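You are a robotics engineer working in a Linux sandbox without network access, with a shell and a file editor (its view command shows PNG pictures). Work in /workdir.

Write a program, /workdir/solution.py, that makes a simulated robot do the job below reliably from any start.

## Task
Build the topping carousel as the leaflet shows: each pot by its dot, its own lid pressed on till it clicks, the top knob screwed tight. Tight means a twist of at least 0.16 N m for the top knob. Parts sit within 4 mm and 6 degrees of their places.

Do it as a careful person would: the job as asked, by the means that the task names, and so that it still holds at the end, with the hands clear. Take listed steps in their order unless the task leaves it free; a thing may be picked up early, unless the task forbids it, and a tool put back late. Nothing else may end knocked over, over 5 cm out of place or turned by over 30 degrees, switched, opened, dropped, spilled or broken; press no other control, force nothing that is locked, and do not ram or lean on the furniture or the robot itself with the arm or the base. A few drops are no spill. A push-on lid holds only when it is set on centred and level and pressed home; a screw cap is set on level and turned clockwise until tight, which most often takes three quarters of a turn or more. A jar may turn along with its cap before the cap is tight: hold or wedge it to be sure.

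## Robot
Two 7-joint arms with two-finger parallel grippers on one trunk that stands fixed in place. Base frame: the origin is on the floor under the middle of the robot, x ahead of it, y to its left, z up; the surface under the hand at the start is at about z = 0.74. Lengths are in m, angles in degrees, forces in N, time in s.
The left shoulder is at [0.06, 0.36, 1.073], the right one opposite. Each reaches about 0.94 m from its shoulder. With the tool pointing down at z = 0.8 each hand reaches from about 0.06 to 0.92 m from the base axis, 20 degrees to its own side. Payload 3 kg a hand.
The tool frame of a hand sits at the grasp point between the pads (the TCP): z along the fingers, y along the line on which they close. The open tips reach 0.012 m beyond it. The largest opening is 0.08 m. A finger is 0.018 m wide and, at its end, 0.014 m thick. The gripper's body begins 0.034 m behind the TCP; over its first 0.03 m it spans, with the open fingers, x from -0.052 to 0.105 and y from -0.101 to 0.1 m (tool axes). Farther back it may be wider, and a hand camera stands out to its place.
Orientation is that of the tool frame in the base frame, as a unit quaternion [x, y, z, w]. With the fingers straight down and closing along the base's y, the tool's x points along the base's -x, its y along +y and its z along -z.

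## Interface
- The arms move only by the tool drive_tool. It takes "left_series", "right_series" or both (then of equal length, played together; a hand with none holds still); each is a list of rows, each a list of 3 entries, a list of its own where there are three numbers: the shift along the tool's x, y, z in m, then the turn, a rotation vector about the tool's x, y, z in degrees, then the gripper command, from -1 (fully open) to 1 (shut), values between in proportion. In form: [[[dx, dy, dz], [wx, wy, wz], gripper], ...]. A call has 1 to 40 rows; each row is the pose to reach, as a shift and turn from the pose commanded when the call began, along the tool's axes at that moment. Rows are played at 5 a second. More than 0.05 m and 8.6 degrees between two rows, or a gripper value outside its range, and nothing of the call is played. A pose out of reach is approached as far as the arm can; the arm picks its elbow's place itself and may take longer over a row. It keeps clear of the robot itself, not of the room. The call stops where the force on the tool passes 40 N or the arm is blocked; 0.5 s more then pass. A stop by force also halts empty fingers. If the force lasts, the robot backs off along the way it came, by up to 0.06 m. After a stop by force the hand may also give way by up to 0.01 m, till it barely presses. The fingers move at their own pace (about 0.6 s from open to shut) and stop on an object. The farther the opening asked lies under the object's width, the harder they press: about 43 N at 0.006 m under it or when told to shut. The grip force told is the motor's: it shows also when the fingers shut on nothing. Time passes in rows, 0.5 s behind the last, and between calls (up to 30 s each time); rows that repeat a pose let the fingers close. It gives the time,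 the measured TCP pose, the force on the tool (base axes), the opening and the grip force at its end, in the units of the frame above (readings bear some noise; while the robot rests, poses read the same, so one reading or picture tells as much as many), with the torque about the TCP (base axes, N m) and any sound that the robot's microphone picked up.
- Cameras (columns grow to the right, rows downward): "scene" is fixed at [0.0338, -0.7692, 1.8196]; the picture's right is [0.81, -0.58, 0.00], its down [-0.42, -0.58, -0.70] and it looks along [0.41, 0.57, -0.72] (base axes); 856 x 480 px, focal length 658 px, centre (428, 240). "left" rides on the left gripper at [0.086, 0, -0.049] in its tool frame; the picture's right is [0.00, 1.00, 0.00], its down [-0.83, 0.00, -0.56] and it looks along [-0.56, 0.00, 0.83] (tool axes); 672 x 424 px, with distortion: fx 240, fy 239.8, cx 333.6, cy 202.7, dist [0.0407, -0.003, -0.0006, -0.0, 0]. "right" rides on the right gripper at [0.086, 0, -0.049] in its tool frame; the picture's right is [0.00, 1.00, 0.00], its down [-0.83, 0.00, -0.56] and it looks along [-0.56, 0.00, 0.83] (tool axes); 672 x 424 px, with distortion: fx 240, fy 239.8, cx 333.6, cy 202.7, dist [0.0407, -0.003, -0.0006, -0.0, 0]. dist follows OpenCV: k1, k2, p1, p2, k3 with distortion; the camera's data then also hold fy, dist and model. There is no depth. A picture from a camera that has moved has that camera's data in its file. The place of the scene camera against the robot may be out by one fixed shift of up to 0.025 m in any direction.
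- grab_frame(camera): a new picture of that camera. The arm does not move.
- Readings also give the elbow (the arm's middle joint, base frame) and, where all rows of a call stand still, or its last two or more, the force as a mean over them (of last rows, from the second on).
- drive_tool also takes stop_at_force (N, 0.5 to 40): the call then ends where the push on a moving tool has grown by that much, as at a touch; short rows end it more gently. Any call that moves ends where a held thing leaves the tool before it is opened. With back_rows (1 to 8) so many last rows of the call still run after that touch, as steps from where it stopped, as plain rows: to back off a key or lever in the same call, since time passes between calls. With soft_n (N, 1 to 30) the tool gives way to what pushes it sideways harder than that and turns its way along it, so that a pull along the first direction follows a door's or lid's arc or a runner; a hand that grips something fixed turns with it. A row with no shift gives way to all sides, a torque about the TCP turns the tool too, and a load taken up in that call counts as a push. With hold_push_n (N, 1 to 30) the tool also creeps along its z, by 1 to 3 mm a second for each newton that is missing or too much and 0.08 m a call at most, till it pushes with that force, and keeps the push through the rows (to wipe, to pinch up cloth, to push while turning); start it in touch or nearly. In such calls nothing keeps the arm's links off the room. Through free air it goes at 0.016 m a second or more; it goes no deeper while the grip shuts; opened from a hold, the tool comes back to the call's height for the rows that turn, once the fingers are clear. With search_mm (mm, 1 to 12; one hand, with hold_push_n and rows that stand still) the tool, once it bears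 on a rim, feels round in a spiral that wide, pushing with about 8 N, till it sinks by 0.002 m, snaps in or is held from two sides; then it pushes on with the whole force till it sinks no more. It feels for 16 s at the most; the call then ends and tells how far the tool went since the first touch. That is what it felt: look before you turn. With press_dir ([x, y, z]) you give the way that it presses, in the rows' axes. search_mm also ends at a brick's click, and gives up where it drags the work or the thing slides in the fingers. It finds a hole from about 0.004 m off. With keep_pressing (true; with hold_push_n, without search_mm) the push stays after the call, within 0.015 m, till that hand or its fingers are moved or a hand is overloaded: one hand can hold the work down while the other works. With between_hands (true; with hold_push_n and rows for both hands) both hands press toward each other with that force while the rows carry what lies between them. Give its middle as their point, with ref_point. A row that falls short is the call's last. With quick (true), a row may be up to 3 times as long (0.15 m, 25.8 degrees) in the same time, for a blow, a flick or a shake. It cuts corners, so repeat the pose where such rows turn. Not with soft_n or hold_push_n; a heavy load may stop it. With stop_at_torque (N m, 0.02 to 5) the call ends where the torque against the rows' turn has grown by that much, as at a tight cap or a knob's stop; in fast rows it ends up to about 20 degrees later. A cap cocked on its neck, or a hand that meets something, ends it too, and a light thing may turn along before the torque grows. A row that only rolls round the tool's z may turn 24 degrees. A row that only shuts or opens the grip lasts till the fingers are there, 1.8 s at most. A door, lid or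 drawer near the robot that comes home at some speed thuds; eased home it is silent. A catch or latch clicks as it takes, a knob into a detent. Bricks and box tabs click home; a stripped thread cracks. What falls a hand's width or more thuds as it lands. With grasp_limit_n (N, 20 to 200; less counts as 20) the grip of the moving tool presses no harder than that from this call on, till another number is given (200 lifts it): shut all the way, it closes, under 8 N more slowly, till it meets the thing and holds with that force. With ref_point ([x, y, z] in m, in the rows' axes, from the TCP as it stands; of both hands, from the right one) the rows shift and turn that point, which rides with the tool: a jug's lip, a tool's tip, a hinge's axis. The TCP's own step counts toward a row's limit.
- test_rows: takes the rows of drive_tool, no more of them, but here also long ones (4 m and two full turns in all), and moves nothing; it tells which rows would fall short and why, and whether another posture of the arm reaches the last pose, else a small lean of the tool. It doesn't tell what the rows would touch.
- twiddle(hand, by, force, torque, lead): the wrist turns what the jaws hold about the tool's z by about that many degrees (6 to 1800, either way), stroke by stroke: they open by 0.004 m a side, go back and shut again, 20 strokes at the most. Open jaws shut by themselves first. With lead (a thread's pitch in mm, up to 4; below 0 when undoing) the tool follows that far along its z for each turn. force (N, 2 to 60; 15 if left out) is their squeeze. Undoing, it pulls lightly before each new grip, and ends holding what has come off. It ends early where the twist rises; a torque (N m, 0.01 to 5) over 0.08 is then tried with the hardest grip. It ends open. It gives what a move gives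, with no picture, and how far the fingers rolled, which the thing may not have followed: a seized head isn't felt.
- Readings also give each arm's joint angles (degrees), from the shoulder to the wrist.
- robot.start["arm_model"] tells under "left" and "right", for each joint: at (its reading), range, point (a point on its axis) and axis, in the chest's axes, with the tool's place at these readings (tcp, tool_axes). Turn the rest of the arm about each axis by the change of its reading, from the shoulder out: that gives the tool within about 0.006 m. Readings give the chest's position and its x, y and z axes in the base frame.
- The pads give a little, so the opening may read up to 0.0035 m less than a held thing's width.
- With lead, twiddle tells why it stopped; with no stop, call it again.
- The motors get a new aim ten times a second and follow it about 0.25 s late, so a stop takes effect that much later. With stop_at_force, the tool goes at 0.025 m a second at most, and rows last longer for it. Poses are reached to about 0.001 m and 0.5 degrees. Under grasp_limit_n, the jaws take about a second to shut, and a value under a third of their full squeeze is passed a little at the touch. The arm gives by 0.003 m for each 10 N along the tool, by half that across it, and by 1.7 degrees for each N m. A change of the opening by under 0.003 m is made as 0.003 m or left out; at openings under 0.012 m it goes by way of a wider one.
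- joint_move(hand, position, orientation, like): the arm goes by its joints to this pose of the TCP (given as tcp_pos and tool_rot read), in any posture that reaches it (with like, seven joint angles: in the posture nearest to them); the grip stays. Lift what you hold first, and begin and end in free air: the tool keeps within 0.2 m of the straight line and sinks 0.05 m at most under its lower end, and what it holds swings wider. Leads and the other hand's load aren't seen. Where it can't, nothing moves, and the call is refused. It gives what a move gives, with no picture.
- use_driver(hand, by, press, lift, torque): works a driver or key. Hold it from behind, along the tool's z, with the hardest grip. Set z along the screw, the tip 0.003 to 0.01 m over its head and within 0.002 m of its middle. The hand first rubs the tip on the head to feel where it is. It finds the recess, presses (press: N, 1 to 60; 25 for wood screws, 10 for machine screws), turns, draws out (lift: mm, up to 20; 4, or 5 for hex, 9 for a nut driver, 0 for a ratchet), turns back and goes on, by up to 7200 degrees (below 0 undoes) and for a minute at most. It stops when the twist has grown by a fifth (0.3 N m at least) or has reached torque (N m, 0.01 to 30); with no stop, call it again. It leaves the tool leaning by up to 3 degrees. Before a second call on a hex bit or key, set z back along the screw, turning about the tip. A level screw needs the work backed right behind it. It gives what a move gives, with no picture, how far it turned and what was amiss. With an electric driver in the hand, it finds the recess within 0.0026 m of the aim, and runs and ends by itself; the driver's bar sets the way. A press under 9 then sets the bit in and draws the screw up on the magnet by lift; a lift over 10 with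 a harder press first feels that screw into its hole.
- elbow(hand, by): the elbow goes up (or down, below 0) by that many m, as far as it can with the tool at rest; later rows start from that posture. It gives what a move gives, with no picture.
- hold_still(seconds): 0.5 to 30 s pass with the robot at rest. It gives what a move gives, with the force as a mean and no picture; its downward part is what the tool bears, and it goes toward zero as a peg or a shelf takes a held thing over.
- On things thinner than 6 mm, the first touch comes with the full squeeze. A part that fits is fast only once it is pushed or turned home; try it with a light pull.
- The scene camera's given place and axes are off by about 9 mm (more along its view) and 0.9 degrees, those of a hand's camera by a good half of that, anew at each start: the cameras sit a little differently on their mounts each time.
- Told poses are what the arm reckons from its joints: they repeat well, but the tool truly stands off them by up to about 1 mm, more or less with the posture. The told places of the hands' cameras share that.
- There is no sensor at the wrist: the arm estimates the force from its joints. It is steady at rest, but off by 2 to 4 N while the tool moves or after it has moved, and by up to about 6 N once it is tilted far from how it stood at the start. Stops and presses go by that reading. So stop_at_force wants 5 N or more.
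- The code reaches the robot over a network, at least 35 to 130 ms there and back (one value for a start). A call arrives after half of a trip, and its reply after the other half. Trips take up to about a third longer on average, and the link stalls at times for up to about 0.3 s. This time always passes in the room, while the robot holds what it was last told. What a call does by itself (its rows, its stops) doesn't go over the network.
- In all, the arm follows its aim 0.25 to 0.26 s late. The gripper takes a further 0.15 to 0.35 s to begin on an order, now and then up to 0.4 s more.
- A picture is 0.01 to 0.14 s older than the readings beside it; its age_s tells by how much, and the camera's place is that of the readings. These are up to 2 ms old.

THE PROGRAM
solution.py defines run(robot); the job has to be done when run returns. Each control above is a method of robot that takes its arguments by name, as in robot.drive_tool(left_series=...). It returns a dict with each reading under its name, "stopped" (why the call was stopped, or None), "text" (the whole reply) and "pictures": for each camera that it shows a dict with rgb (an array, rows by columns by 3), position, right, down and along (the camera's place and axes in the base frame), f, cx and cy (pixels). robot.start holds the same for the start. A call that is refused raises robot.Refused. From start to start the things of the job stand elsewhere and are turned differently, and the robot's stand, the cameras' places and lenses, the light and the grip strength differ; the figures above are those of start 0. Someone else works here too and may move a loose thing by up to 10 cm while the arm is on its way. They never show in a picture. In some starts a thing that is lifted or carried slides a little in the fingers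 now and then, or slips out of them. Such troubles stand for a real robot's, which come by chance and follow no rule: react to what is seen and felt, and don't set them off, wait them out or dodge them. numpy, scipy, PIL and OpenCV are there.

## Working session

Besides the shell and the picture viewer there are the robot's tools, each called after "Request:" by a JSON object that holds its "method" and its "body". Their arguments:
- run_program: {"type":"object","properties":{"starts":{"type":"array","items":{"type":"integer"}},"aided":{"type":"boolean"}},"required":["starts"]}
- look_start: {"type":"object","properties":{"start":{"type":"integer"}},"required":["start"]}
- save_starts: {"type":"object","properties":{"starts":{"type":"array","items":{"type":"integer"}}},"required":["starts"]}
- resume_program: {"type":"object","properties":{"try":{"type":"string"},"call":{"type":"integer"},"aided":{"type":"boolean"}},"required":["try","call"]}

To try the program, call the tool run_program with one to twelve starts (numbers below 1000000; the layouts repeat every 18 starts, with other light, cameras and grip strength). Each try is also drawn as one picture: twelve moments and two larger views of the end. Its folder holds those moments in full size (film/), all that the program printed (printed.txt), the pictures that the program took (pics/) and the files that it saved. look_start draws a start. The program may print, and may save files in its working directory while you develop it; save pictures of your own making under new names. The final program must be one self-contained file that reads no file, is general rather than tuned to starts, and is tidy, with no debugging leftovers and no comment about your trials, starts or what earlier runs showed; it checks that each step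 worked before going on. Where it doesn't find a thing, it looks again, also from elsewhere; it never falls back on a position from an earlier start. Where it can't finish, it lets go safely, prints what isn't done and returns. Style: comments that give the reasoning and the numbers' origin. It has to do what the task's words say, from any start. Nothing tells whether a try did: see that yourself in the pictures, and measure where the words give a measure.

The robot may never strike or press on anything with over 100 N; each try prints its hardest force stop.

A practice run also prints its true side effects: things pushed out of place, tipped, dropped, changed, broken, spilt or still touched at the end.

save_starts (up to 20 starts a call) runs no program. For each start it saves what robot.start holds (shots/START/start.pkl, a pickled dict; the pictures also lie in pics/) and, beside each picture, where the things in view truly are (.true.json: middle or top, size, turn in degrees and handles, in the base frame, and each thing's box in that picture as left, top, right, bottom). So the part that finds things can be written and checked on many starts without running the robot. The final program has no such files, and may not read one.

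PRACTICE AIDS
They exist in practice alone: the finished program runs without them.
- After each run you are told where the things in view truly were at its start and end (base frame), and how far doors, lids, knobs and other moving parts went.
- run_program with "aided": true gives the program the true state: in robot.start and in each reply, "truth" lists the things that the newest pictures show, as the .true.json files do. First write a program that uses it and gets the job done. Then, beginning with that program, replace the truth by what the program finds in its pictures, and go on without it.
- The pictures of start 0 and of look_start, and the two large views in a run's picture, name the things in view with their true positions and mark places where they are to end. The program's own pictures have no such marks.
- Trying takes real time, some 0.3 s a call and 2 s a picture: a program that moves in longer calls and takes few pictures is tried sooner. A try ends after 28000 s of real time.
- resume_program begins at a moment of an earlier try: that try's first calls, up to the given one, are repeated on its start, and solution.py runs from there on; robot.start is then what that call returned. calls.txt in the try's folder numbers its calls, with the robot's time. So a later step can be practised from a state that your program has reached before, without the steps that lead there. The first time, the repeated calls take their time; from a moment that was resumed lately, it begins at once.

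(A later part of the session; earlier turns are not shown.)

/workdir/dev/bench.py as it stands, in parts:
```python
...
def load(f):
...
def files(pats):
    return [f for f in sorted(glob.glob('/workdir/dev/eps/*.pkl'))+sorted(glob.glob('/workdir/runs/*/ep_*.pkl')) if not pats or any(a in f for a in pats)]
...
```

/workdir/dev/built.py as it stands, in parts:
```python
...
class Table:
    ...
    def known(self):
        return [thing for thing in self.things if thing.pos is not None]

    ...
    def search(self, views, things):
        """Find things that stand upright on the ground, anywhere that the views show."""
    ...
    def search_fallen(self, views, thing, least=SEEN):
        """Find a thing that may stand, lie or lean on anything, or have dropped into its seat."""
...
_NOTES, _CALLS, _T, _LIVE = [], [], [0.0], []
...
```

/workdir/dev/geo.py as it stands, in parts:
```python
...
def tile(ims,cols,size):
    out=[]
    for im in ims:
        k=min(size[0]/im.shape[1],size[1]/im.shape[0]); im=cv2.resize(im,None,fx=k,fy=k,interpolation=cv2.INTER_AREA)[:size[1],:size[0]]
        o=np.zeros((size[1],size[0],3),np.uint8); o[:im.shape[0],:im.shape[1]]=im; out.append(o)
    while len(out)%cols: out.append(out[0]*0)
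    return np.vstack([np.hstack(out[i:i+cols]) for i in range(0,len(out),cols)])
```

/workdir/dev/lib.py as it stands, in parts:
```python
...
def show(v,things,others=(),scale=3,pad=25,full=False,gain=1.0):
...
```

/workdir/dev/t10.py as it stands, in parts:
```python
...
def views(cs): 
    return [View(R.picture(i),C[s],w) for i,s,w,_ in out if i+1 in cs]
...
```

```bash
cd /workdir; sed -n 331,640p dev/src/60_*; cat dev/debug.py dev/bench.py
```

```text
                    wanted = pitch + wrap(lean - aim)
                    miss = abs(wanted - np.clip(wanted, *LEAN_RANGE))
                    if np.isfinite(cost) and miss < (12 if aim else play):
                        options.append((cost + abs(aim) / 15 + miss / 10 + abs(wanted) / 100,
                                        Grip(arm, yaw, pitch, shallow, None), np.clip(wanted, *LEAN_RANGE)))
        spots = self.table.free_spots(thing, (0.5, thing.pos[1]), away_from)
        for _, grip, end_pitch in sorted(options, key=lambda entry: entry[0])[:12]:
            load = (thing.to_base(thing.shape.skin) - thing.grip_point(*grip[1:4])) @ tool_rotation(*grip[1:3])
            if landing := self.landing(grip.arm, thing, load, grip.yaw, end_pitch, spots):
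                note("stand up", thing.name, grip.arm.side, grip[1:], end_pitch, landing, _)  # DBG
                self.pick(thing, grip)
                self.set_down(grip.arm, *landing, end_pitch)
                return True
        return False

    def make_room(self, thing):
        """Move the loose neighbour that most likely keeps the hands from a thing or its seat."""
        places = thing.pos, self.table.seat(thing)[1]
        near = [(min(apart(other.pos, place) for place in places) - other.top + TABLE_Z, other)
                for other in self.table.known() if not other.done and other is not thing]
        for gap, other in sorted(near, key=lambda entry: entry[0]):
            if gap < 0.1 and (self.stand_up if other.tilt > 8 else self.move_aside)(other, places):
                return
        thing.doubted = True
        raise Trouble("no hand could get at it")

    def advance(self, thing):
        """Take a part one step nearer to its seat: upright, then within one hand's reach, then home."""
        for other in self.table.known():
            self.table.rest(other)
        if thing.pos is None:
            self.find(thing)
            if thing.pos is None:
                raise Trouble("it is nowhere to be seen")
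        elif thing.tilt > 8:
            if not self.stand_up(thing):
                self.make_room(thing)
        elif grip := self.grip_to_seat(thing):
            self.pick(thing, grip)
            self.place(thing, grip)
            self.inspect(thing, grip.arm)
        elif not self.move_aside(thing):
            self.make_room(thing)

    # ------------------------------------------------------------------------ handling

    def pick(self, thing, grip):
        arm, table = grip.arm, self.table
        self.tried[thing.name].append(grip)
        self.take_turn(arm)
        thing.doubted = True                   # should the way there fail, it gets a fresh look
        self.travel(arm, thing.grip_point(*grip[1:4]) + HOVER * UP, grip.yaw, grip.pitch, thing.width + CLEARANCE)
        # A second look follows with the fingertips just over the thing, as it may be moved meanwhile.
        for span, height in ((0.012, thing.top + 0.022), (0.004, 0)):
            view = arm.look()
            table.watch(view, [thing])
            thing.doubted = not table.confirm([view], thing, span)
            if any(other.doubted and apart(other.pos, thing.pos) < 0.25 for other in table.known()):
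                raise Trouble("something has been moved")
            if height and thing.kind == "lid" and shows_other_face(view, thing, table.known()):
                thing.turn_over()
                raise Trouble("it lies the other way round")
            table.rest(thing)
            point = thing.grip_point(*grip[1:4])
            if arm.move(at_height(point, max(point[2], height)), step=0.005, rest=1, stop_at_force=7):
                if arm.tcp[2] > point[2] + 0.003:      # a touch any lower is a tray's rim
                    thing.doubted = True
                    raise Trouble("the hand met something on the way down")
                arm.move(arm.tcp + 0.0015 * UP)
        arm.move(opening=0, rest=3)
        if abs(arm.width - thing.width) > (0.003 if thing.tilt < 8 else 0.005):
            thing.doubted = True
            raise Trouble("the fingers did not close on it")
        # The jaws centre it along their line.
        thing.pos = thing.pos + arm.tool[:, 1] * ((arm.tcp - point) @ arm.tool[:, 1])
        self.came_from = [at_height(thing.pos, table.level(thing.pos))] * bool(thing.plumb and thing.pos[2] < TABLE_Z + 0.01)
        arm.take(thing)
        arm.heard = ""

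    def remeasure(self, arm, view):
        """See how the held thing lies in the fingers, and return the pitch that sets it upright.

        It can slide in the pads' plane, turn about the closing line, and roll between the pads as
        they shut. What it seems to be off along that line is the camera's error, which the seat
        in the same picture shares.
        """
        thing, (yaw, pitch) = arm.held, arm.angles()
        before = thing.pos, thing.rot
        spin = 6 * (thing.kind in FLAT)
        align([view], thing, 0.0045, (), range(-spin, spin + 1, 2), np.arange(-0.018, 0.004, 0.0015), 0.0015)
        adjust([view], [thing], (0.004, 0.002, 0.004, 0, 5, spin), yaw=yaw)
        edges = evidence([view], thing)[0]
        lean = np.degrees(np.arcsin(thing.rot[:, 2] @ heading(yaw)))
        note("in hand", thing.name, ((thing.pos - before[0]) @ about_z(yaw) * 1000).round(1), "lean %.1f e %.2f" % (lean, edges))  # DBG
        # Pitching the hand makes up for a lean, except for the knob, which is turned about the tool's z.
        if edges < SEEN or abs(lean) > (3.5 if thing.kind == "knob" else 12):
            thing.pos, thing.rot = before
            raise Trouble("it does not lie in the fingers as it should")
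        if abs(lean) < 2 or thing.kind == "knob":      # within the fit's scatter
            thing.rot, lean = about_z(thing.yaw), 0
        arm.take(thing)
        return pitch + lean

    def set_down(self, arm, spot, yaw, pitch):
        thing, down = arm.held, spot + stand_off(arm.load(), pitch) * UP
        self.travel(arm, down + BERTH * UP, yaw, pitch)
        arm.move(down - 0.002 * UP, step=0.0015, stop_at_force=6)
        arm.let_go()
        upright = thing.tilt < 35
        if upright:
            thing.pos, thing.rot = at_height(thing.pos, spot[2]), about_z(thing.yaw)
        arm.rise(HOVER)
        thing.doubted = not (upright and abs(pitch) < 45 and self.table.confirm([arm.look()], thing, 0.012))

    def line_up(self, thing, grip):
        """Carry the held thing over its seat, measure both there, and bring it down to the mouth."""
        arm, table = grip.arm, self.table
        yaw, pitch = grip.end_yaw, grip.pitch
        for _ in range(3):
            guide, seat, _ = table.seat(thing)
            over = at_height(seat, self.hover_height(thing))
            self.travel(arm, arm.tcp_for(over, tool_rotation(yaw, pitch)), yaw, pitch)
            view = arm.look()
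            pitch = self.remeasure(arm, view)
            if thing.kind == "turntable":      # it hides the foot, last seen just before
                break
            if not table.confirm_base([view]):
                table["foot"].doubted = True
                raise Trouble("the carousel is not where it was")
            if guide is not table.base() and not table.confirm([view], guide, 0.005):
                guide.doubted = True
                raise Trouble(f"the {guide.name} is not in its place")
            if apart(table.seat(thing)[1], seat) < 0.012:
                break
        _, seat, mouth = table.seat(thing)
        if thing.kind == "tier":
            yaw += wrap(*table.turn_due(thing))
        table["foot"].doubted = True           # should what follows fail, it gets a fresh look
        if arm.move(arm.tcp_for(at_height(seat, mouth + 0.008), tool_rotation(yaw, pitch)), yaw, pitch,
                    step=0.005, rest=1, stop_at_force=7):
            raise Trouble("something is in the way")

    def place(self, thing, grip):
        """Put the held thing in its seat, and let go of it."""
        arm, table = grip.arm, self.table
        # A knob that is on its stud already stays there: lifted, it might take the carousel along.
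        if thing.kind != "knob" or apart(thing.pos, table["foot"].pos) > 0.006:
            self.line_up(thing, grip)
        _, seat, mouth = table.seat(thing)
        if thing.kind == "knob":
            self.screw_on(arm, seat)
        else:
            if thing.kind in STACK:
                self.thread(arm, self.release_height(thing))
            else:
                self.sink(arm, seat, mouth)
            if thing.kind == "lid":
                self.press(arm, seat)
            arm.let_go()
        table["foot"].doubted = False
        thing.pos = seat
        table.settle(thing)

    def feel_for_bore(self, arm):
        arm.move(rest=1, hold_push_n=10, search_mm=4, press_dir=(-UP @ arm.aim_tool).tolist())

    def thread(self, arm, depth):
        """Slide the held part down the spindle. It may stand on the tip, and it may catch where
        the stud widens into the shaft, 0.013 m lower."""
        thing, past = arm.held, SPINDLE_TIP - 0.02
        for _ in range(3):
            if thing.pos[2] < past + 0.002 or not arm.lower(past):
                break
            self.feel_for_bore(arm)
        if thing.pos[2] > past + 0.002:
            raise Trouble("it did not go onto the spindle")
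        for _ in range(4):                     # the bore has 0.3 mm of play and rubs on the way
            if thing.pos[2] > depth + 0.008:
                arm.lower(depth + 0.005, step=0.004, force=14)
        if thing.pos[2] > depth + 0.015:
            raise Trouble("it sticks on the spindle")
        if thing.pos[2] > depth + 0.001:
            arm.lower(depth - 0.002 * (thing.kind in ("spacer", "tier")))

    def sink(self, arm, seat, mouth):
        """Lower the held thing into its seat. If it lands on the rim, lift it and try a little
        to the side: rubbing round would only spin the turntable."""
        thing = arm.held
        for offset in 0.0016 * np.array(NUDGES) @ about_z(arm.angles()[0]).T:
            if offset.any():
                arm.move(arm.tcp_for(at_height(seat + offset, mouth + 0.004)), step=0.003, rest=1)
            arm.lower(seat[2] - 0.004)
            if thing.pos[2] < (seat[2] + mouth) / 2:
                return
            arm.rise(0.005)
        raise Trouble("it did not go into its seat")

    def press(self, arm, seat):
        """Most lids snap home between 14 and 20 N. A call is cut off at 40 N, and the arm
        gives by 0.003 m for each 10 N, so the aim lies well below the seat."""
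        for push, below in ((25, 0.016), (32, 0.02)):
            if "snap" not in arm.heard:
                arm.lower(seat[2] - below, step=0.001, force=max(5, push - max(3, arm.force[2])))
        if "snap" not in arm.heard:
            raise Trouble("it did not click")

    def screw_on(self, arm, seat):
        """Set the knob on the stud and turn it till it is tight."""
        knob = arm.held
        if knob.pos[2] > SPINDLE_TIP + 0.004:
            arm.lower(SPINDLE_TIP - 0.008, step=0.001, force=5)
            if knob.pos[2] > SPINDLE_TIP - 0.002:
                self.feel_for_bore(arm)
        arm.held, knob.doubted, stops = None, True, 0
        # The thread takes six turns. One stop may be a false reading, so it takes two.
        for _ in range(10):
            stops += arm.twiddle(720, TIGHT)
            if stops == 2:
                knob.doubted = False
                return
            # The hand lags behind the sinking knob, so the open jaws go down to where it ends.
            arm.move(at_height(arm.aim, seat[2] + knob.shape.grip[0]), pitch=0, step=0.003, stop_at_force=10)
        raise Trouble("it did not come tight")

    def inspect(self, thing, arm):
        """Draw the hand up and see whether the thing sits where it belongs. If one picture
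        leaves doubt, the thing is looked at from all round before the next step."""
        table = self.table
        arm.rise(max(HOVER, SPINDLE_TIP + 0.03 - arm.aim[2] if thing.kind in STACK else 0))
        view = arm.look()
        table.confirm_base([view])
        table.watch(view, [thing])
        aside, lean = (0.001, 0) if thing.kind in STACK else (0.002, 3)
        slack = aside, aside, 0.004, lean, lean, table.slack(thing)[5]
        if table.confirm([view], thing, 0.0015, slack, lifts=np.arange(0, 0.012, 0.002)) and table.seated(thing):
            table.settle(thing)
        else:
            thing.doubted = True
        if thing.kind == "knob":  # DBG
            table.confirm([view], table["tier"], 0.003, turns=range(-20, 21, 2)); table.seated(table["tier"])  # DBG

    def put_back(self, arm):
        """Set the held thing on the table, where it came from if that can be done."""
        thing = arm.held
        if apart(thing.pos, self.table["foot"].pos) < 0.1:
            with contextlib.suppress(Trouble):     # straight up and out of its seat
                arm.rise(max(0, self.hover_height(thing) - thing.pos[2]))
        for spot in self.came_from + self.table.free_spots(thing, (0.45, thing.pos[1])):
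            if arm.held and (landing := self.landing(arm, thing, arm.load(), *arm.angles(), [spot])):
                with contextlib.suppress(Trouble):
                    self.set_down(arm, *landing, arm.angles()[1])
        if arm.held:                           # there is no way to a free spot: down where it is
            with contextlib.suppress(Trouble):
                arm.lower(TABLE_Z, step=0.003)
            thing.doubted = True
            arm.let_go()

    def recover(self):
        """Leave both hands empty and raised."""
        for arm in self.arms:
            with contextlib.suppress(Trouble):
                if arm.held:
                    self.put_back(arm)
                if not arm.parked:
                    arm.move(opening=min(OPEN, max(arm.opening, arm.width + CLEARANCE)), rest=2)
                    arm.rise(max(0, 0.96 - arm.aim[2]))

    def build(self):
        """Work through the leaflet. Each round first finds whatever has gone from its place."""
        self.survey()
        table, rounds = self.table, collections.Counter()
        for thing in table.things:
            thing.doubted = thing.pos is None
        while True:
            thing = (next((thing for thing in table.things[::-1] if thing.doubted), None)
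                     or next((table[name] for name in ORDER if not table[name].done), None))
            if thing is None or rounds[thing, thing.doubted] == TRIES:
                return
            rounds[thing, thing.doubted] += 1
            note("=====", thing.name, "find" * thing.doubted)  # DBG
            try:
                self.find(thing) if thing.doubted else self.advance(thing)
            except Trouble as trouble:
                print(f"{thing.name}: {trouble}")
                note("TROUBLE", thing.name, trouble)  # DBG
                self.recover()


def run(robot):
    job = Job(robot)
    try:
        job.build()
    except Trouble as trouble:
        print(trouble)
    for arm in job.arms:
        with contextlib.suppress(Trouble):
            job.park(arm)
    missing = [name for name in ORDER if not job.table[name].done]
    print("Not done: " + ", ".join(missing) if missing else "The carousel is built.")
    return job  # DBG


# ---- development only
import time as _time, pickle as _pickle, re as _re
_NOTES, _CALLS, _T, _LIVE = [], [], [0.0], []
def note(*a):
    if isinstance(a[0], Arm):
        arm, r, goal, opt = a
        extra = [l for l in r['text'].split('\n') if not _re.match(r'(time_s|left_|right_|chest|head|stops so far|\w+ joints allow)', l)]
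        a = ('    mv', arm.side[0], 'goal', goal[:3].round(4), '%.0f/%.0f' % tuple(goal[3:]), 'err', ((arm.tcp - goal[:3]) * 1000).round(1), 'F', arm.force, 'w', arm.width, 'j', np.round(arm.joints).astype(int), ' '.join(f'{k[:9]}={v}' for k, v in opt.items() if k != 'press_dir'), '|'.join(extra).replace("the force on the tool changed by as much as was asked; the commanded pose now lies on the row's line, as far along as the tool got", 'touch')[:300])
    with np.printoptions(precision=4, suppress=True, linewidth=300):
        _NOTES.append('%3d %6.1f ' % (len(_CALLS), _T[0]) + ' '.join('%.4g' % x if isinstance(x, float) else str(x) for x in a))
class _Recorder:
    def __init__(s, robot):
        s.robot, s.start, s.Refused = robot, robot.start, robot.Refused
    def __getattr__(s, name):
        def call(**kw):
            r = getattr(s.robot, name)(**kw)
            _T[0] = r.get('time_s', _T[0])
            _CALLS.append((name, kw, {k: ({c: {a: b for a, b in p.items() if a != 'rgb'} for c, p in v.items()} if k == 'pictures' else v) for k, v in r.items()}))
            return r
        return call
_run = run
def run(robot):
    t0 = _time.process_time()
    _LIVE[:] = [1] * (type(robot).__name__ != 'Replay')
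    try:
        return _run(_Recorder(robot))
    finally:
        note('cpu', _time.process_time() - t0)
        if type(robot).__name__ != 'Replay':
            open('notes.txt', 'w').write('\n'.join(_NOTES) + '\n')
            _pickle.dump((robot.start, _CALLS), open('calls.pkl', 'wb'))
_survey = Job.survey
def _survey_dump(self):
    _survey(self)
    if type(getattr(self.arms[0].robot, 'robot', self.arms[0].robot)).__name__ != 'Replay':
        _pickle.dump(([(t.pos, t.rot) for t in self.table.things], {k: (v.heights if isinstance(v, Relief) else v) for k, v in self.table.__dict__.items() if k != 'things'}), open('table.pkl', 'wb'))
Job.survey = _survey_dump
_view_init = View.__init__
def _view_numbered(s, picture, camera, width):
    _view_init(s, picture, camera, width); s.call = len(_CALLS) - 1
View.__init__ = _view_numbered
_search_fallen = Table.search_fallen
def _search_kept(s, views, thing, *a):
    import gzip, os
    st = dict(call=len(_CALLS), name=thing.name, things=[(t.pos, t.rot, t.done) for t in s.things],
              table={k: (v.heights.astype(np.float32) if isinstance(v, Relief) else v) for k, v in s.__dict__.items() if k != 'things'},
              views=[(v.call, dict(v.camera.__dict__), v.width) for v in views])
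    _search_fallen(s, views, thing, *a)
    st['old'] = (thing.pos, thing.rot)
    if _LIVE:
        _pickle.dump(st, gzip.open('ep_%03d.pkl' % len(_CALLS), 'wb'))
Table.search_fallen = _search_kept
"""Offline check of the search for fallen things, on the kept episodes."""
from lib import *
import gzip,re
_R={}
def load(f):
    st=pickle.load(gzip.open(f,'rb')); st.setdefault('run',os.path.basename(os.path.dirname(f)))
    if st['run'] not in _R: _R.clear(); _R[st['run']]=Replay('/workdir/runs/'+st['run'])
    R=_R[st['run']]; tb=Table()
    for t,(p,r,d) in zip(tb.things,st['things']): t.pos,t.rot,t.done=p,r,d
    for k,v in st['table'].items(): setattr(tb,k,Relief(v) if isinstance(v,np.ndarray) and v.ndim==2 else v)
    views=[]
    for call,cd,w in st['views']:
        cam=Camera.__new__(Camera); cam.__dict__.update(cd); views.append(View(R.picture(call),cam,w))
    tr=None
    for call,_,_ in st['views']:
        for t in R.calls[call][2].get('truth') or []:
            if tname(t['name'])==st['name']: tr=t
    return st,tb,views,tr
def tname(n):
    if n in NAMES: return NAMES[n]
    return {'top knob':'knob'}.get(n,n)
def files(pats):
    return [f for f in sorted(glob.glob('/workdir/dev/eps/*.pkl'))+sorted(glob.glob('/workdir/runs/*/ep_*.pkl')) if not pats or any(a in f for a in pats)]
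def label(f): return f.replace('/workdir/','').replace('dev/eps/','').replace('runs/','').replace('/ep','').replace('.pkl','').replace('start','s')
def one(f):
    st,tb,views,tr=load(f); th=tb[st['name']]; p,r=st['old']
    o=th.put(p,r) if p is not None else None
    built._NOTES.clear(); t0=time.process_time(); tb.search_fallen(views,th); dt=time.process_time()-t0
    ref=(np.array(tr['centre']),tr['tilt'],'T') if tr else (o.to_base([0,0,o.shape.height/2]),round(o.tilt),'o') if o else None
    m=[l for l in built._NOTES if 'fallen' in l]
    if th.pos is None: res='none'
    else:
        c=th.to_base([0,0,th.shape.height/2]); res='err %3.0f tilt %3.0f m %s'%(np.linalg.norm(c-ref[0])*1000 if ref else -1,th.tilt,m[-1].split()[-1])
    best={True:(0,''),False:(0,'')}
    for l in built._NOTES:
        g=re.search(r'trial .*\[(.*)\] tilt (\d+) e (\S+) c (\S+) m (\S+) (\w+)',l)
        if g and ref and g[6]=='True':
            ok=np.linalg.norm(np.array(g[1].split(),float)-ref[0])<0.008
            best[bool(ok)]=max(best[bool(ok)],(float(g[5]),'e %s c %s m %s'%(g[3],g[4],g[5])+('' if ok else ' at %s'%np.round(np.array(g[1].split(),float),2))))
    res+=' | true '+best[True][1]+' | false '+best[False][1]
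    return '%-14s %-12s ref %s %3s %s | %s | %.0fs'%(label(f),th.name,np.round(ref[0],3) if ref else None,ref and ref[1],ref and ref[2],res,dt)
if __name__=='__main__':
    import multiprocessing as mp
    with mp.Pool(2) as P:
        for l in P.imap(one,files(sys.argv[1:]),chunksize=2): print(l,flush=True)
```

```bash
cd /workdir; sed -n 50,100p dev/src/50_table.py; cat dev/lib.py dev/v1.py dev/v2.py dev/s4.py dev/faults.py; python3 dev/build.py; ls dev/eps | wc -l; ls runs/*/ep_*.pkl | wc -l
```

```text
        rim or tip that it has to get past."""
        if thing.kind == "pot":
            guide = self["turntable"]
            well = WELL_CIRCLE * heading(60 * DOTS.index(thing.colour))
            return guide, guide.to_base(well + 0.0045 * UP), guide.pos[2] + 0.014
        if thing.kind == "lid":
            guide = self[f"{thing.colour} pot"]
            return guide, guide.pos + 0.0323 * UP, guide.top
        if thing.kind == "bottle":
            # The leaflet has the red bottle over the orange pot, the green one over the red pot.
            guide = self["tier"]
            side = np.sign(guide.rot[:, 0] @ self["turntable"].rot[:, 0])
            side *= 1 if thing.colour == "red" else -1
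            return guide, guide.to_base([side * TIER_WELL, 0, 0.003]), guide.pos[2] + 0.014
        guide = self["tier"] if thing.kind == "knob" else self.base()
        return guide, at_height(guide.pos, TABLE_Z + STACK[thing.kind]), SPINDLE_TIP

    def turn_due(self, thing):
        """By how much a thing has to be turned on its way, and after what angle that repeats."""
        if thing.kind == "tier":               # it lies along the line from orange to red
            return self["turntable"].yaw - thing.yaw, 180
        if thing.kind == "turntable":          # it lay as the leaflet draws it
            return self.first_yaw - thing.yaw, 360
        return 0, YAW_STEP

    def seated(self, thing):
        """Whether a thing is home. Its seat holds it to 1 mm; one that has missed it stands
        0.01 m higher, or leans, which a part on the spindle can't."""
        off = thing.pos - self.seat(thing)[1]
        turn = wrap(*self.turn_due(thing)) if thing.kind == "tier" else 0
        note("SEATED", thing.name, (off * 1000).round(1), "tilt %.1f turn %.1f" % (thing.tilt, turn))  # DBG
        return abs(off).max() < 0.005 and thing.tilt < (30 if thing.kind in STACK else 6) and abs(turn) < 4

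    def settle(self, thing):
        thing.pos, thing.rot = at_height(thing.pos, self.seat(thing)[1][2]), about_z(thing.yaw)
        thing.done = True

    # ------------------------------------------------------------------------ room to move

    def read_room(self, views):
        """Find the table's ends, the trays and the leaflet."""
        floor = Floor(views)
        laid = [floor.seen(view, np.log(view.image * view.camera.gain + 1), TABLE_Z) for view in views]

        # The table's grain runs along y and stripes it every 0.02 m; walls and floor have none.
        grain = np.zeros(floor.x.shape, np.float32)
        for shade, weight in laid:
            fine, coarse = (cv2.GaussianBlur(np.float32(shade.mean(2)), (0, 0), sigmaX=2, sigmaY=blur)
                            for blur in (0.6, 2.0))
            whole = cv2.erode(np.float32(weight > 0.5), np.ones((9, 9)))
            grain = np.maximum(grain, cv2.medianBlur(abs(fine - coarse), 5) * whole)
import glob,pickle,json,time,sys,os
sys.path.insert(0,'/workdir/dev')
import build
from built import *
import built
from geo import tile
np.set_printoptions(precision=4,suppress=True,linewidth=170)
def lview(l,cam): return View(l['pic'],cam,l['w'])
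def show(v,things,others=(),scale=3,pad=25,full=False,gain=1.0):
    P=[t.outline(v,others)[0] for t in things]; P=np.vstack(P); H,W=v.image.shape[:2]
    uv=v.project(P) if len(P) else np.array([[0,0],[W,H]])
    lo=np.clip(uv.min(0)-pad,0,[W-10,H-10]).astype(int); hi=np.clip(uv.max(0)+pad,10,[W,H]).astype(int)
    if full: lo=np.array([0,0]); hi=np.array([W,H])
    im=np.clip(v.image*gain*(0.6+0.4*v.free[...,None]),0,255).astype(np.uint8)
    im=cv2.resize(im[lo[1]:hi[1],lo[0]:hi[0],::-1],None,fx=scale,fy=scale,interpolation=cv2.INTER_CUBIC)
    for q in (uv-lo+0.5)*scale-0.5: cv2.circle(im,(int(round(q[0])),int(round(q[1]))),1,(255,255,0),-1)
    return im[::-1,::-1].copy()
NAMES={'marble foot':'foot','bearing ring':'ring','turntable':'turntable','salsa pot':'red pot','sour cream pot':'white pot','guacamole pot':'green pot','cheese dip pot':'orange pot','pickled onion pot':'purple pot','sweet corn pot':'yellow pot','spacer column':'spacer','bottle tier':'tier','red sauce bottle':'red bottle','green sauce bottle':'green bottle'}
def truth(lst): return {NAMES.get(t['name'],t['name']):np.array([t['centre'][0],t['centre'][1],t['foot_top_z'][0]]) for t in lst}

class End(Exception): pass
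class Replay:
    replay=True
    class Refused(Exception): pass
    def __init__(s,d):
        s.d=d; s.start,s.calls=pickle.load(open(d+'/calls.pkl','rb')); s.i=0
        s.files=[f for f in sorted(glob.glob(d+'/pics/*.png'),key=lambda f:int(os.path.basename(f).split('_')[0])) if int(os.path.basename(f).split('_')[0])>0]
        s.pic={i:f for i,f in zip([i for i,c in enumerate(s.calls) if c[0]=='grab_frame'],s.files)}
    def picture(s,i):
        c=s.calls[i][1]['camera']; return dict(s.calls[i][2]['pictures'][c],rgb=cv2.imread(s.pic[i])[:,:,::-1].copy())
    def __getattr__(s,name):
        def call(**kw):
            if s.i>=len(s.calls) or s.calls[s.i][0]!=name: raise End(f'{s.i} {name}')
            r=dict(s.calls[s.i][2])
            if name=='grab_frame': r['pictures']={kw['camera']:s.picture(s.i)}
            s.i+=1; return r
        return call
# A stand-in that follows the rows exactly, to check the control flow without the simulator.
class Ideal:
    replay=True
    class Refused(Exception): pass
    def __init__(s,n):
        s.start=pickle.load(open(f'/workdir/shots/{n}/start.pkl','rb')); s.state=dict(s.start)

def spy(d, calls, what=None):
    """Replay a run and draw the fits made at these call numbers."""
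    R=Replay(d); built._NOTES.clear(); built._CALLS.clear(); shots=[]
    orig=built.evidence
    def ev(views,thing,others=()):
        r=orig(views,thing,others)
        if R.i in calls and sys._getframe(1).f_code.co_name in ('confirm','seen_in_hand') and (what is None or what in thing.name):
            im=show(views[0],[thing],others,scale=2 if thing.kind not in('turntable','foot') else 1,pad=18)
            cv2.putText(im,f'{R.i} {thing.name} {r[0]:.2f}',(2,12),0,0.45,(255,255,255),1); shots.append(im)
        if R.i>max(calls): raise End
        return r
    built.evidence=ev
    try: built.run(R)
    except End as e: print('end',e)
    finally: built.evidence=orig
    return shots
from bench import *
ims=[]
for pat in sys.argv[1:]:
    f=files([pat])[0]; st,tb,views,tr=load(f); th=tb[st['name']]
    c=np.array(tr['centre']) if tr else th.put(*st['old']).to_base([0,0,0.01])
    for v in views[:3]:
        u=v.project(c[None])[0].round().astype(int); im=np.pad(np.clip(v.image*(0.6+0.4*v.free[...,None]),0,255).astype(np.uint8),((400,400),(400,400),(0,0)))
        u=np.clip(u,-300,[900,700])+400; im=im[u[1]-70:u[1]+70,u[0]-105:u[0]+105,::-1][::-1,::-1]
        im=cv2.resize(im,None,fx=2,fy=2,interpolation=cv2.INTER_CUBIC); cv2.putText(im,label(f)+' '+th.name,(2,14),0,0.5,(255,255,255),1); ims.append(im)
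cv2.imwrite('m.png',np.vstack([np.hstack(ims[i:i+3]) for i in range(0,len(ims),3)]))
from bench import *
f=files([sys.argv[1]])[0]; st,tb,views,tr=load(f); th=tb[st['name']]
o=th.put(*st['old']); t=th.put(np.array([*tr['centre'][:2],tr['foot_top_z'][0]]),np.eye(3))
others=[x for x in tb.known() if x is not th]
ims=[show(v,[p],others,scale=4,pad=25,gain=2.2) for p in (o,t) for v in views]
for p in (o,t): print(p.pos,[np.round(evidence([v],p,others),2) for v in views])
adjust(views,[t],(0.002,0.002,0.001,0,0,0),others,(2,1.5)); print(t.pos,evidence(views,t,others))
cv2.imwrite('m.png',tile(ims,3,(420,380)))
"""Replay the surveys and compare with the truth."""
from s1 import *
for r in sys.argv[1:]:
    d='/workdir/runs/'+r
    try: job,views=survey(d)
    except Exception as e: print(r,'FAILED',repr(e)); continue
    n=int(r.split('start')[1]); tr={}
    for c in [Replay(d).start]+[c[2] for c in Replay(d).calls[:38]]:
        tr.update({ {'top knob':'knob'}.get(k,k):v for k,v in truth(c.get('truth') or []).items()})
    err={t.name:np.linalg.norm(t.pos-tr[t.name])*1000 for t in job.table.known() if t.name in tr}
    lev=[t.name for t in job.table.known() if t.name in tr and abs(job.table.level(t.pos)-tr[t.name][2])>0.002]
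    sc=sorted((float(l.split()[-1]),' '.join(l.split()[3:5])) for l in built._NOTES if ' found ' in l)[:2]
    print(r,'missing',[t.name for t in job.table.things if t.pos is None],'n',len(err),'worst',err and max((round(float(v),1),k) for k,v in err.items()),'level',lev,sc)
    print('     ',*[l[11:].replace('array','') for l in built._NOTES if ' trays ' in l or ' leaflet ' in l],flush=True)

# ---- development only: let go of some parts on the way, to practise the recovery
import random as _random
_DROPS = []
_order = Arm.order
def _order_drop(self, control, **kw):
    rows = kw.get(self.side + '_series')
    if control == 'drive_tool' and len(kw) == 1 and self.held and self.held.name in _DROPS and len(rows) > 12 and np.linalg.norm(rows[-1][0]) > 0.1:
        _DROPS.remove(self.held.name)
        k = _random.randint(max(4, len(rows) // 3), len(rows) - 4)
        note('DROP', self.held.name, k, len(rows))
        rows = [[r[0], r[1], 1.0 if i < k else float(np.clip(1 - 2 * (self.span + 0.012) / OPEN, -1, 1))] for i, r in enumerate(rows[:k + 4])]
        r = _order(self, control, **{self.side + '_series': rows})
        note('   at', self.tcp, r.get('heard'))
        r = _order(self, control, **{self.side + '_series': [[[0, 0, 0], [0, 0, 0], 1.0]] * 4})
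        return dict(r, stopped='dropped')
    return _order(self, control, **kw)
Arm.order = _order_drop
_build = Job.build
def _build_drop(self):
    _random.seed(int(self.arms[0].tcp[0] * 1e4) + SEED)
    _DROPS[:] = _random.sample(CANDIDATES, COUNT)
    print('drops', _DROPS)
    _build(self)
Job.build = _build_drop
SEED, COUNT = 1, 4
CANDIDATES = ['yellow pot', 'orange pot', 'white pot', 'red pot', 'purple lid', 'white lid', 'spacer', 'knob', 'green bottle', 'red bottle']
1869 lines
44
40
```

```bash
cd /workdir/dev; time OMP_NUM_THREADS=1 python3 bench.py > /tmp/bench0.txt 2>&1; cut -c1-190 /tmp/bench0.txt
```

```text
024_s10_168    yellow lid   ref [0.46  0.1   0.746]   0 o | err   0 tilt   0 m 0.411 | true e 0.83 c 0.89 m 0.411 | false e 0.44 c 0.83 m 0.070 at [0.57 0.24 0.81] | 2s
024_s10_315    tier         ref [0.805 0.336 0.755]   0 T | err   1 tilt   0 m 0.537 | true e 0.85 c 0.96 m 0.537 | false  | 9s
024_s10_417    knob         ref [0.647 0.28  0.928]   1 o | err   0 tilt   0 m 0.080 | true e 0.53 c 0.91 m 0.080 | false e 0.37 c 0.86 m 0.020 at [0.57 0.25 0.82] | 20s
024_s10_449    knob         ref [0.644 0.281 0.921]   1 o | err   0 tilt   0 m 0.185 | true e 0.61 c 0.79 m 0.185 | false e 0.43 c 0.84 m 0.045 at [0.64 0.28 0.91] | 4s
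024_s10_473    knob         ref [0.646 0.281 0.928]   0 o | err   0 tilt   0 m 0.074 | true e 0.51 c 0.91 m 0.074 | false e 0.40 c 0.88 m 0.027 at [0.57 0.25 0.82] | 21s
024_s10_514    green bottle ref [0.667 0.102 0.789]   0 T | err   1 tilt   0 m 0.252 | true e 0.65 c 0.83 m 0.252 | false e 0.19 c 0.00 m -0.000 at [0.64 0.23 0.91] | 9s
024_s10_544    red bottle   ref [0.404 0.325 0.758]  90 T | err   1 tilt  91 m 0.164 | true e 0.61 c 0.84 m 0.164 | false e 0.18 c 0.00 m -0.000 at [0.64 0.34 0.91] | 8s
024_s10_562    red bottle   ref [0.417 0.306 0.758]  90 T | err   1 tilt  91 m 0.213 | true e 0.67 c 0.87 m 0.213 | false e 0.41 c 0.83 m 0.051 at [0.41 0.31 0.77] | 9s
024_s10_584    red bottle   ref [0.443 0.362 0.785]   0 T | err   1 tilt   0 m 0.265 | true e 0.67 c 0.78 m 0.265 | false e 0.26 c 0.00 m 0.000 at [0.64 0.34 0.92] | 9s
024_s11_261    red lid      ref [ 0.659 -0.012  0.751] 180 T | err   1 tilt   0 m 0.435 | true e 0.85 c 0.96 m 0.435 | false e 0.49 c 0.23 m 0.037 at [0.66 0.09 0.8 ] | 2s
024_s12_049    ring         ref [0.766 0.598 0.75 ]   0 T | err   1 tilt   0 m 0.226 | true e 0.64 c 0.72 m 0.226 | false e 0.30 c 0.82 m 0.010 at [0.78 0.62 0.75] | 2s
024_s12_062    ring         ref [0.766 0.598 0.75 ]   0 T | err   1 tilt   0 m 0.210 | true e 0.62 c 0.72 m 0.210 | false e 0.31 c 0.83 m 0.016 at [0.78 0.62 0.75] | 2s
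024_s12_075    ring         ref [0.766 0.598 0.75 ]   0 T | err   1 tilt   0 m 0.217 | true e 0.63 c 0.72 m 0.217 | false e 0.06 c 0.00 m -0.000 at [0.58 0.19 0.76] | 2s
024_s12_212    yellow lid   ref [ 0.657 -0.248  0.751]   0 o | err   0 tilt   0 m 0.496 | true e 0.90 c 0.96 m 0.496 | false e 0.40 c 0.86 m 0.026 at [0.5  0.14 0.82] | 2s
024_s12_230    yellow lid   ref [0.49  0.067 0.747]   0 o | err   0 tilt   0 m 0.333 | true e 0.80 c 0.91 m 0.333 | false e 0.44 c 0.00 m 0.000 at [0.52 0.14 0.8 ] | 2s
024_s12_351    spacer       ref [0.575 0.457 0.774]   0 T | err   1 tilt   0 m 0.365 | true e 0.78 c 0.74 m 0.365 | false e 0.13 c 0.00 m -0.000 at [0.59 0.18 0.85] | 4s
024_s12_383    tier         ref [0.772 0.44  0.759]   0 T | err   1 tilt   0 m 0.631 | true e 0.91 c 0.96 m 0.631 | false e 0.14 c 0.00 m -0.000 at [0.6  0.18 0.89] | 10s
024_s12_416    knob         ref [0.668 0.357 0.758]   0 o | err   5 tilt 180 m 0.289 | true e 0.76 c 0.89 m 0.289 | false  | 4s
024_s12_484    knob         ref [0.585 0.179 0.932]   2 o | err   2 tilt   0 m 0.061 | true e 0.52 c 0.87 m 0.061 | false e 0.39 c 0.80 m 0.022 at [0.52 0.13 0.82] | 21s
024_s14_164    yellow lid   ref [0.469 0.111 0.747]   0 o | err   0 tilt   0 m 0.421 | true e 0.84 c 0.83 m 0.421 | false e 0.47 c 0.38 m 0.076 at [0.54 0.19 0.81] | 2s
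024_s14_281    red lid      ref [ 0.384 -0.007  0.747]   0 T | err   2 tilt   0 m 0.389 | true e 0.81 c 0.80 m 0.389 | false e 0.35 c 0.69 m 0.025 at [0.61 0.15 0.81] | 2s
024_s14_314    spacer       ref [0.583 0.239 0.803]  90 T | err   1 tilt  89 m 0.088 | true e 0.52 c 0.42 m 0.088 | false e 0.45 c 0.41 m 0.048 at [0.58 0.24 0.79] | 18s
024_s15_055    ring         ref [0.682 0.211 0.77 ]   0 T | err   1 tilt   0 m 0.115 | true e 0.62 c 0.29 m 0.115 | false e 0.36 c 0.32 m 0.017 at [0.84 0.01 0.77] | 7s
024_s15_070    ring         ref [0.682 0.211 0.77 ]   0 T | err 227 tilt   0 m 0.118 | true  | false e 0.53 c 0.78 m 0.118 at [ 0.68 -0.01  0.75] | 8s
024_s15_088    ring         ref [0.682 0.211 0.77 ]   0 T | err 320 tilt   0 m 0.097 | true  | false e 0.52 c 0.56 m 0.097 at [ 0.77 -0.1   0.74] | 7s
024_s15_107    ring         ref [0.682 0.211 0.77 ]   0 T | none | true  | false  | 6s
024_s15_116    ring         ref [0.682 0.211 0.77 ]   0 T | none | true  | false  | 7s
024_s15_129    ring         ref [0.682 0.211 0.77 ]   0 T | err 447 tilt  83 m 0.012 | true  | false e 0.32 c 0.33 m 0.012 at [0.26 0.07 0.77] | 7s
024_s15_213    orange pot   ref [ 0.729 -0.049  0.765]   0 T | err   2 tilt   0 m 0.482 | true e 0.83 c 0.86 m 0.482 | false e 0.27 c 0.17 m 0.001 at [0.68 0.25 0.78] | 6s
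024_s15_288    yellow lid   ref [ 0.601 -0.062  0.751]   0 o | err   0 tilt   0 m 0.498 | true e 0.90 c 0.92 m 0.498 | false e 0.45 c 0.78 m 0.070 at [0.59 0.13 0.81] | 2s
024_s15_319    purple lid   ref [ 0.795 -0.215  0.751]   0 o | err   0 tilt   0 m 0.320 | true e 0.75 c 0.96 m 0.320 | false  | 2s
024_s15_423    red lid      ref [ 0.547 -0.143  0.755]   7 T | err   3 tilt   0 m 0.403 | true e 0.83 c 0.87 m 0.403 | false e 0.46 c 0.80 m 0.075 at [0.65 0.09 0.81] | 2s
024_s15_474    tier         ref [0.807 0.413 0.759]   0 T | err   1 tilt   0 m 0.628 | true e 0.90 c 0.96 m 0.628 | false e 0.32 c 0.00 m 0.000 at [0.66 0.17 0.9 ] | 10s
024_s15_560    knob         ref [0.568 0.148 0.839] 167 o | err  97 tilt 147 m 0.055 | true e 0.36 c 0.96 m 0.023 | false e 0.48 c 0.55 m 0.055 at [0.58 0.24 0.8 ] | 21s
024_s15_572    knob         ref [0.667 0.174 0.929]   1 o | err   0 tilt   0 m 0.157 | true e 0.59 c 0.87 m 0.157 | false e 0.32 c 0.93 m 0.013 at [0.59 0.14 0.83] | 4s
024_s15_608    green bottle ref [0.659 0.119 0.923]   3 T | err   1 tilt   0 m 0.158 | true e 0.56 c 0.88 m 0.158 | false e 0.42 c 0.71 m 0.059 at [0.66 0.12 0.88] | 9s
024_s15_626    red bottle   ref [0.847 0.24  0.758]  90 T | err   1 tilt  92 m 0.155 | true e 0.60 c 0.80 m 0.155 | false e 0.37 c 0.70 m 0.035 at [0.85 0.24 0.77] | 10s
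024_s9_165     yellow lid   ref [ 0.538 -0.026  0.751]   0 o | err   0 tilt   0 m 0.488 | true e 0.89 c 0.96 m 0.488 | false e 0.46 c 0.62 m 0.066 at [0.54 0.21 0.8 ] | 2s
024_s9_232     green lid    ref [ 0.637 -0.081  0.751]   0 T | err   1 tilt   0 m 0.311 | true e 0.75 c 0.93 m 0.311 | false e 0.31 c 0.80 m 0.013 at [0.69 0.3  0.82] | 2s
024_s9_372     tier         ref [0.669 0.257 0.817]  89 T | none | true  | false  | 46s
027_s19_161    yellow lid   ref [ 0.737 -0.158  0.751] 179 o | err   0 tilt   0 m 0.448 | true e 0.88 c 0.96 m 0.448 | false e 0.35 c 0.72 m 0.019 at [0.61 0.25 0.82] | 2s
027_s19_181    yellow lid   ref [ 0.418 -0.168  0.768]  95 o | err   1 tilt  91 m 0.148 | true e 0.60 c 0.72 m 0.148 | false e 0.32 c 0.44 m 0.012 at [0.6  0.26 0.81] | 2s
027_s19_199    yellow lid   ref [ 0.416 -0.16   0.747] 179 o | err   4 tilt   0 m 0.316 | true e 0.75 c 0.90 m 0.316 | false e 0.32 c 0.47 m 0.011 at [0.6  0.26 0.81] | 2s
027_s19_219    yellow lid   ref [ 0.417 -0.145  0.768]  91 o | err   0 tilt  89 m 0.143 | true e 0.60 c 0.83 m 0.143 | false e 0.31 c 0.93 m 0.012 at [ 0.42 -0.14  0.77] | 2s
028_s24_405    tier         ref [0.668 0.274 0.891]   3 T | err   3 tilt   0 m 0.197 | true e 0.60 c 0.93 m 0.197 | false e 0.43 c 0.93 m 0.077 at [0.66 0.28 0.89] | 9s
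028_s26_177    purple lid   ref [ 0.734 -0.075  0.75 ]   0 o | err   0 tilt   0 m 0.286 | true e 0.72 c 0.94 m 0.286 | false e 0.33 c 0.00 m 0.000 at [0.6  0.34 0.81] | 2s
028_s26_193    purple lid   ref [ 0.734 -0.075  0.75 ]   0 o | err   0 tilt   0 m 0.278 | true e 0.71 c 0.95 m 0.278 | false e 0.32 c 0.00 m 0.000 at [0.6  0.34 0.8 ] | 2s
028_s26_209    purple lid   ref [ 0.734 -0.075  0.75 ]   0 o | err   0 tilt   0 m 0.277 | true e 0.71 c 0.95 m 0.277 | false e 0.38 c 0.00 m 0.000 at [0.6  0.34 0.8 ] | 2s
028_s26_322    white pot    ref [0.757 0.26  0.802]   0 T | err   4 tilt   0 m 0.231 | true e 0.63 c 0.47 m 0.231 | false e 0.38 c 0.29 m 0.021 at [0.91 0.31 0.77] | 6s
029_s29_315    knob         ref [0.661 0.179 0.921]   1 o | err   0 tilt   0 m 0.186 | true e 0.61 c 0.76 m 0.186 | false  | 5s
029_s30_049    ring         ref [0.696 0.605 0.75 ]   0 T | err   1 tilt   0 m 0.234 | true e 0.65 c 0.66 m 0.234 | false e 0.23 c 0.00 m -0.000 at [0.57 0.2  0.77] | 2s
029_s30_227    green lid    ref [ 0.711 -0.132  0.751]   0 T | err   1 tilt   0 m 0.369 | true e 0.80 c 0.96 m 0.369 | false e 0.42 c 0.83 m 0.056 at [0.66 0.21 0.81] | 2s
029_s32_135    white pot    ref [0.711 0.119 0.761]   0 T | err   2 tilt   0 m 0.307 | true e 0.69 c 0.90 m 0.307 | false e 0.39 c 0.00 m 0.000 at [0.69 0.19 0.79] | 6s
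029_s34_048    ring         ref [0.744 0.615 0.75 ]   0 T | err   2 tilt   0 m 0.189 | true e 0.60 c 0.66 m 0.189 | false e 0.27 c 0.44 m 0.003 at [0.81 0.57 0.77] | 2s
030_s35_069    ring         ref [0.67  0.287 0.77 ]   0 T | err   1 tilt   8 m 0.216 | true e 0.73 c 0.53 m 0.216 | false  | 2s
030_s35_102    ring         ref [0.67  0.287 0.77 ]   0 T | err   1 tilt   8 m 0.209 | true e 0.72 c 0.53 m 0.209 | false  | 2s
030_s35_114    ring         ref [0.67  0.287 0.77 ]   0 T | err   4 tilt   0 m 0.249 | true e 0.71 c 0.55 m 0.249 | false  | 2s
030_s35_126    ring         ref [0.67  0.287 0.77 ]   0 T | err   2 tilt   0 m 0.211 | true e 0.66 c 0.57 m 0.211 | false  | 2s
030_s36_053    ring         ref [0.399 0.397 0.746]   0 T | err   1 tilt   0 m 0.107 | true e 0.77 c 0.19 m 0.107 | false e 0.08 c 0.00 m -0.000 at [0.61 0.12 0.76] | 6s
030_s36_106    yellow pot   ref [0.442 0.002 0.761] 180 T | err   1 tilt 180 m 0.329 | true e 0.74 c 0.93 m 0.329 | false e 0.49 c 0.01 m 0.000 at [0.55 0.09 0.78] | 5s
030_s36_134    purple pot   ref [ 0.64  -0.086  0.765]   0 T | err   1 tilt   0 m 0.356 | true e 0.73 c 0.96 m 0.356 | false e 0.23 c 0.00 m -0.000 at [0.55 0.17 0.78] | 6s
030_s36_154    purple pot   ref [0.547 0.173 0.802]   0 T | err   3 tilt   0 m 0.394 | true e 0.78 c 0.91 m 0.394 | false  | 6s
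030_s36_234    green pot    ref [ 0.529 -0.06   0.774]  46 T | err   3 tilt  51 m 0.209 | true e 0.66 c 0.97 m 0.209 | false e 0.53 c 0.97 m 0.145 at [ 0.52 -0.06  0.77] | 6s
030_s36_254    green pot    ref [0.476 0.001 0.766]  14 T | err   4 tilt   0 m 0.356 | true e 0.73 c 0.96 m 0.356 | false e 0.10 c 0.00 m -0.000 at [0.67 0.19 0.81] | 6s
030_s36_304    red pot      ref [0.649 0.022 0.811]   0 T | err   1 tilt   0 m 0.296 | true e 0.68 c 0.89 m 0.296 | false e 0.30 c 0.53 m 0.011 at [0.63 0.01 0.76] | 6s
030_s36_348    yellow lid   ref [ 0.555 -0.125  0.751]   0 o | err   0 tilt   0 m 0.494 | true e 0.90 c 0.96 m 0.494 | false e 0.40 c 0.68 m 0.048 at [0.57 0.05 0.81] | 2s
030_s36_421    yellow lid   ref [ 0.56  -0.107  0.751]   0 o | err   0 tilt   0 m 0.501 | true e 0.90 c 0.93 m 0.501 | false e 0.37 c 0.68 m 0.035 at [0.58 0.05 0.81] | 2s
030_s37_137    white pot    ref [0.755 0.258 0.802]   0 T | err   1 tilt   0 m 0.263 | true e 0.66 c 0.91 m 0.263 | false  | 6s
030_s37_155    red pot      ref [0.666 0.16  0.765]  84 T | err   4 tilt   0 m 0.119 | true e 0.50 c 0.80 m 0.119 | false e 0.46 c 0.00 m 0.000 at [0.68 0.21 0.79] | 28s
030_s37_166    red pot      ref [0.666 0.16  0.765]  84 T | err   4 tilt   0 m 0.115 | true e 0.49 c 0.87 m 0.115 | false e 0.34 c 0.85 m 0.021 at [0.66 0.16 0.78] | 27s
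030_s37_177    red pot      ref [0.666 0.16  0.765]  84 T | err   5 tilt   0 m 0.123 | true e 0.50 c 0.86 m 0.123 | false e 0.48 c 0.00 m 0.000 at [0.68 0.21 0.78] | 5s
030_s37_190    red pot      ref [0.666 0.16  0.765]  84 T | err   8 tilt   0 m 0.114 | true e 0.49 c 0.87 m 0.114 | false e 0.43 c 0.84 m 0.060 at [0.66 0.17 0.77] | 27s
030_s37_220    red pot      ref [0.448 0.218 0.765]  84 T | err   2 tilt  84 m 0.171 | true e 0.62 c 0.87 m 0.171 | false e 0.17 c 0.00 m -0.000 at [0.67 0.22 0.79] | 6s
030_s37_242    red pot      ref [0.45  0.218 0.761]   0 T | err   1 tilt   0 m 0.391 | true e 0.76 c 0.95 m 0.391 | false e 0.21 c 0.00 m -0.000 at [0.67 0.21 0.79] | 5s
030_s37_332    green lid    ref [0.365 0.016 0.747]   0 T | err   1 tilt   0 m 0.381 | true e 0.81 c 0.94 m 0.381 | false e 0.00 c 0.00 m -0.000 at [0.77 0.34 0.81] | 2s
030_s37_363    white lid    ref [0.742 0.161 0.747]   0 T | err   1 tilt   0 m 0.377 | true e 0.81 c 0.92 m 0.377 | false e 0.43 c 0.32 m 0.048 at [0.75 0.26 0.81] | 2s
030_s37_434    spacer       ref [0.42 0.54 0.77]   0 T | err   1 tilt   0 m 0.450 | true e 0.84 c 0.50 m 0.450 | false e 0.31 c 0.00 m 0.000 at [0.68 0.29 0.84] | 4s
030_s37_483    knob         ref [0.658 0.64  0.758]   0 o | err   5 tilt 180 m 0.257 | true e 0.72 c 0.80 m 0.257 | false e 0.00 c 0.00 m -0.000 at [0.68 0.3  0.92] | 3s
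030_s38_213    purple lid   ref [0.439 0.113 0.747]   0 o | err   0 tilt   0 m 0.355 | true e 0.80 c 0.65 m 0.355 | false e 0.55 c 0.00 m 0.000 at [0.57 0.16 0.81] | 2s
030_s38_240    purple lid   ref [0.462 0.123 0.747]   0 o | err   1 tilt   0 m 0.408 | true e 0.83 c 0.90 m 0.408 | false e 0.49 c 0.17 m 0.021 at [0.57 0.17 0.81] | 2s
030_s38_266    purple lid   ref [0.432 0.121 0.767]  91 o | err   0 tilt  91 m 0.259 | true e 0.76 c 0.57 m 0.259 | false e 0.38 c 0.46 m 0.044 at [0.44 0.12 0.75] | 2s
030_s38_289    purple lid   ref [0.4   0.118 0.747]   0 o | err   0 tilt   0 m 0.402 | true e 0.82 c 0.95 m 0.402 | false e 0.44 c 0.37 m 0.057 at [0.57 0.17 0.81] | 2s
030_s38_349    white lid    ref [ 0.695 -0.136  0.751]   0 T | err   2 tilt   0 m 0.474 | true e 0.89 c 0.96 m 0.474 | false e 0.37 c 0.00 m 0.000 at [0.72 0.08 0.81] | 2s
030_s38_429    knob         ref [0.738 0.452 0.758]   0 o | err   5 tilt 180 m 0.281 | true e 0.75 c 0.85 m 0.281 | false e 0.00 c 0.00 m -0.000 at [0.65 0.12 0.92] | 4s
real	4m35.428s
user	9m2.223s
sys	0m2.245s
```

```bash
cd /workdir/dev; cat > k2.py <<'EOF'
from bench import *
ims=[]
for pat in sys.argv[1:]:
    f=files([pat])[0]; st,tb,views,tr=load(f); th=tb[st['name']]
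    built._NOTES.clear(); tb.search_fallen(views,th)
    print(pat); print('\n'.join(l[11:] for l in built._NOTES if ' m ' in l and float(re.search(r' m (\S+)',l)[1])>0.08))
    others=[x for x in tb.known() if x is not th]
    ims+=[show(v,[th],others,scale=6,pad=12,gain=1.5) for v in views[:3]]
cv2.imwrite('m.png',tile(ims,3,(400,360)))
EOF
OMP_NUM_THREADS=1 python3 k2.py 024_s12_416 030_start37/ep_483 030_start38/ep_429 2>&1 | tail -50; ls eps | head -3
```

```text
Traceback (most recent call last):
  File "/workdir/dev/k2.py", line 4, in <module>
    f=files([pat])[0]; st,tb,views,tr=load(f); th=tb[st['name']]
      ~~~~~~~~~~~~^^^
IndexError: list index out of range
024_start10_168.pkl
024_start10_315.pkl
024_start10_417.pkl
```

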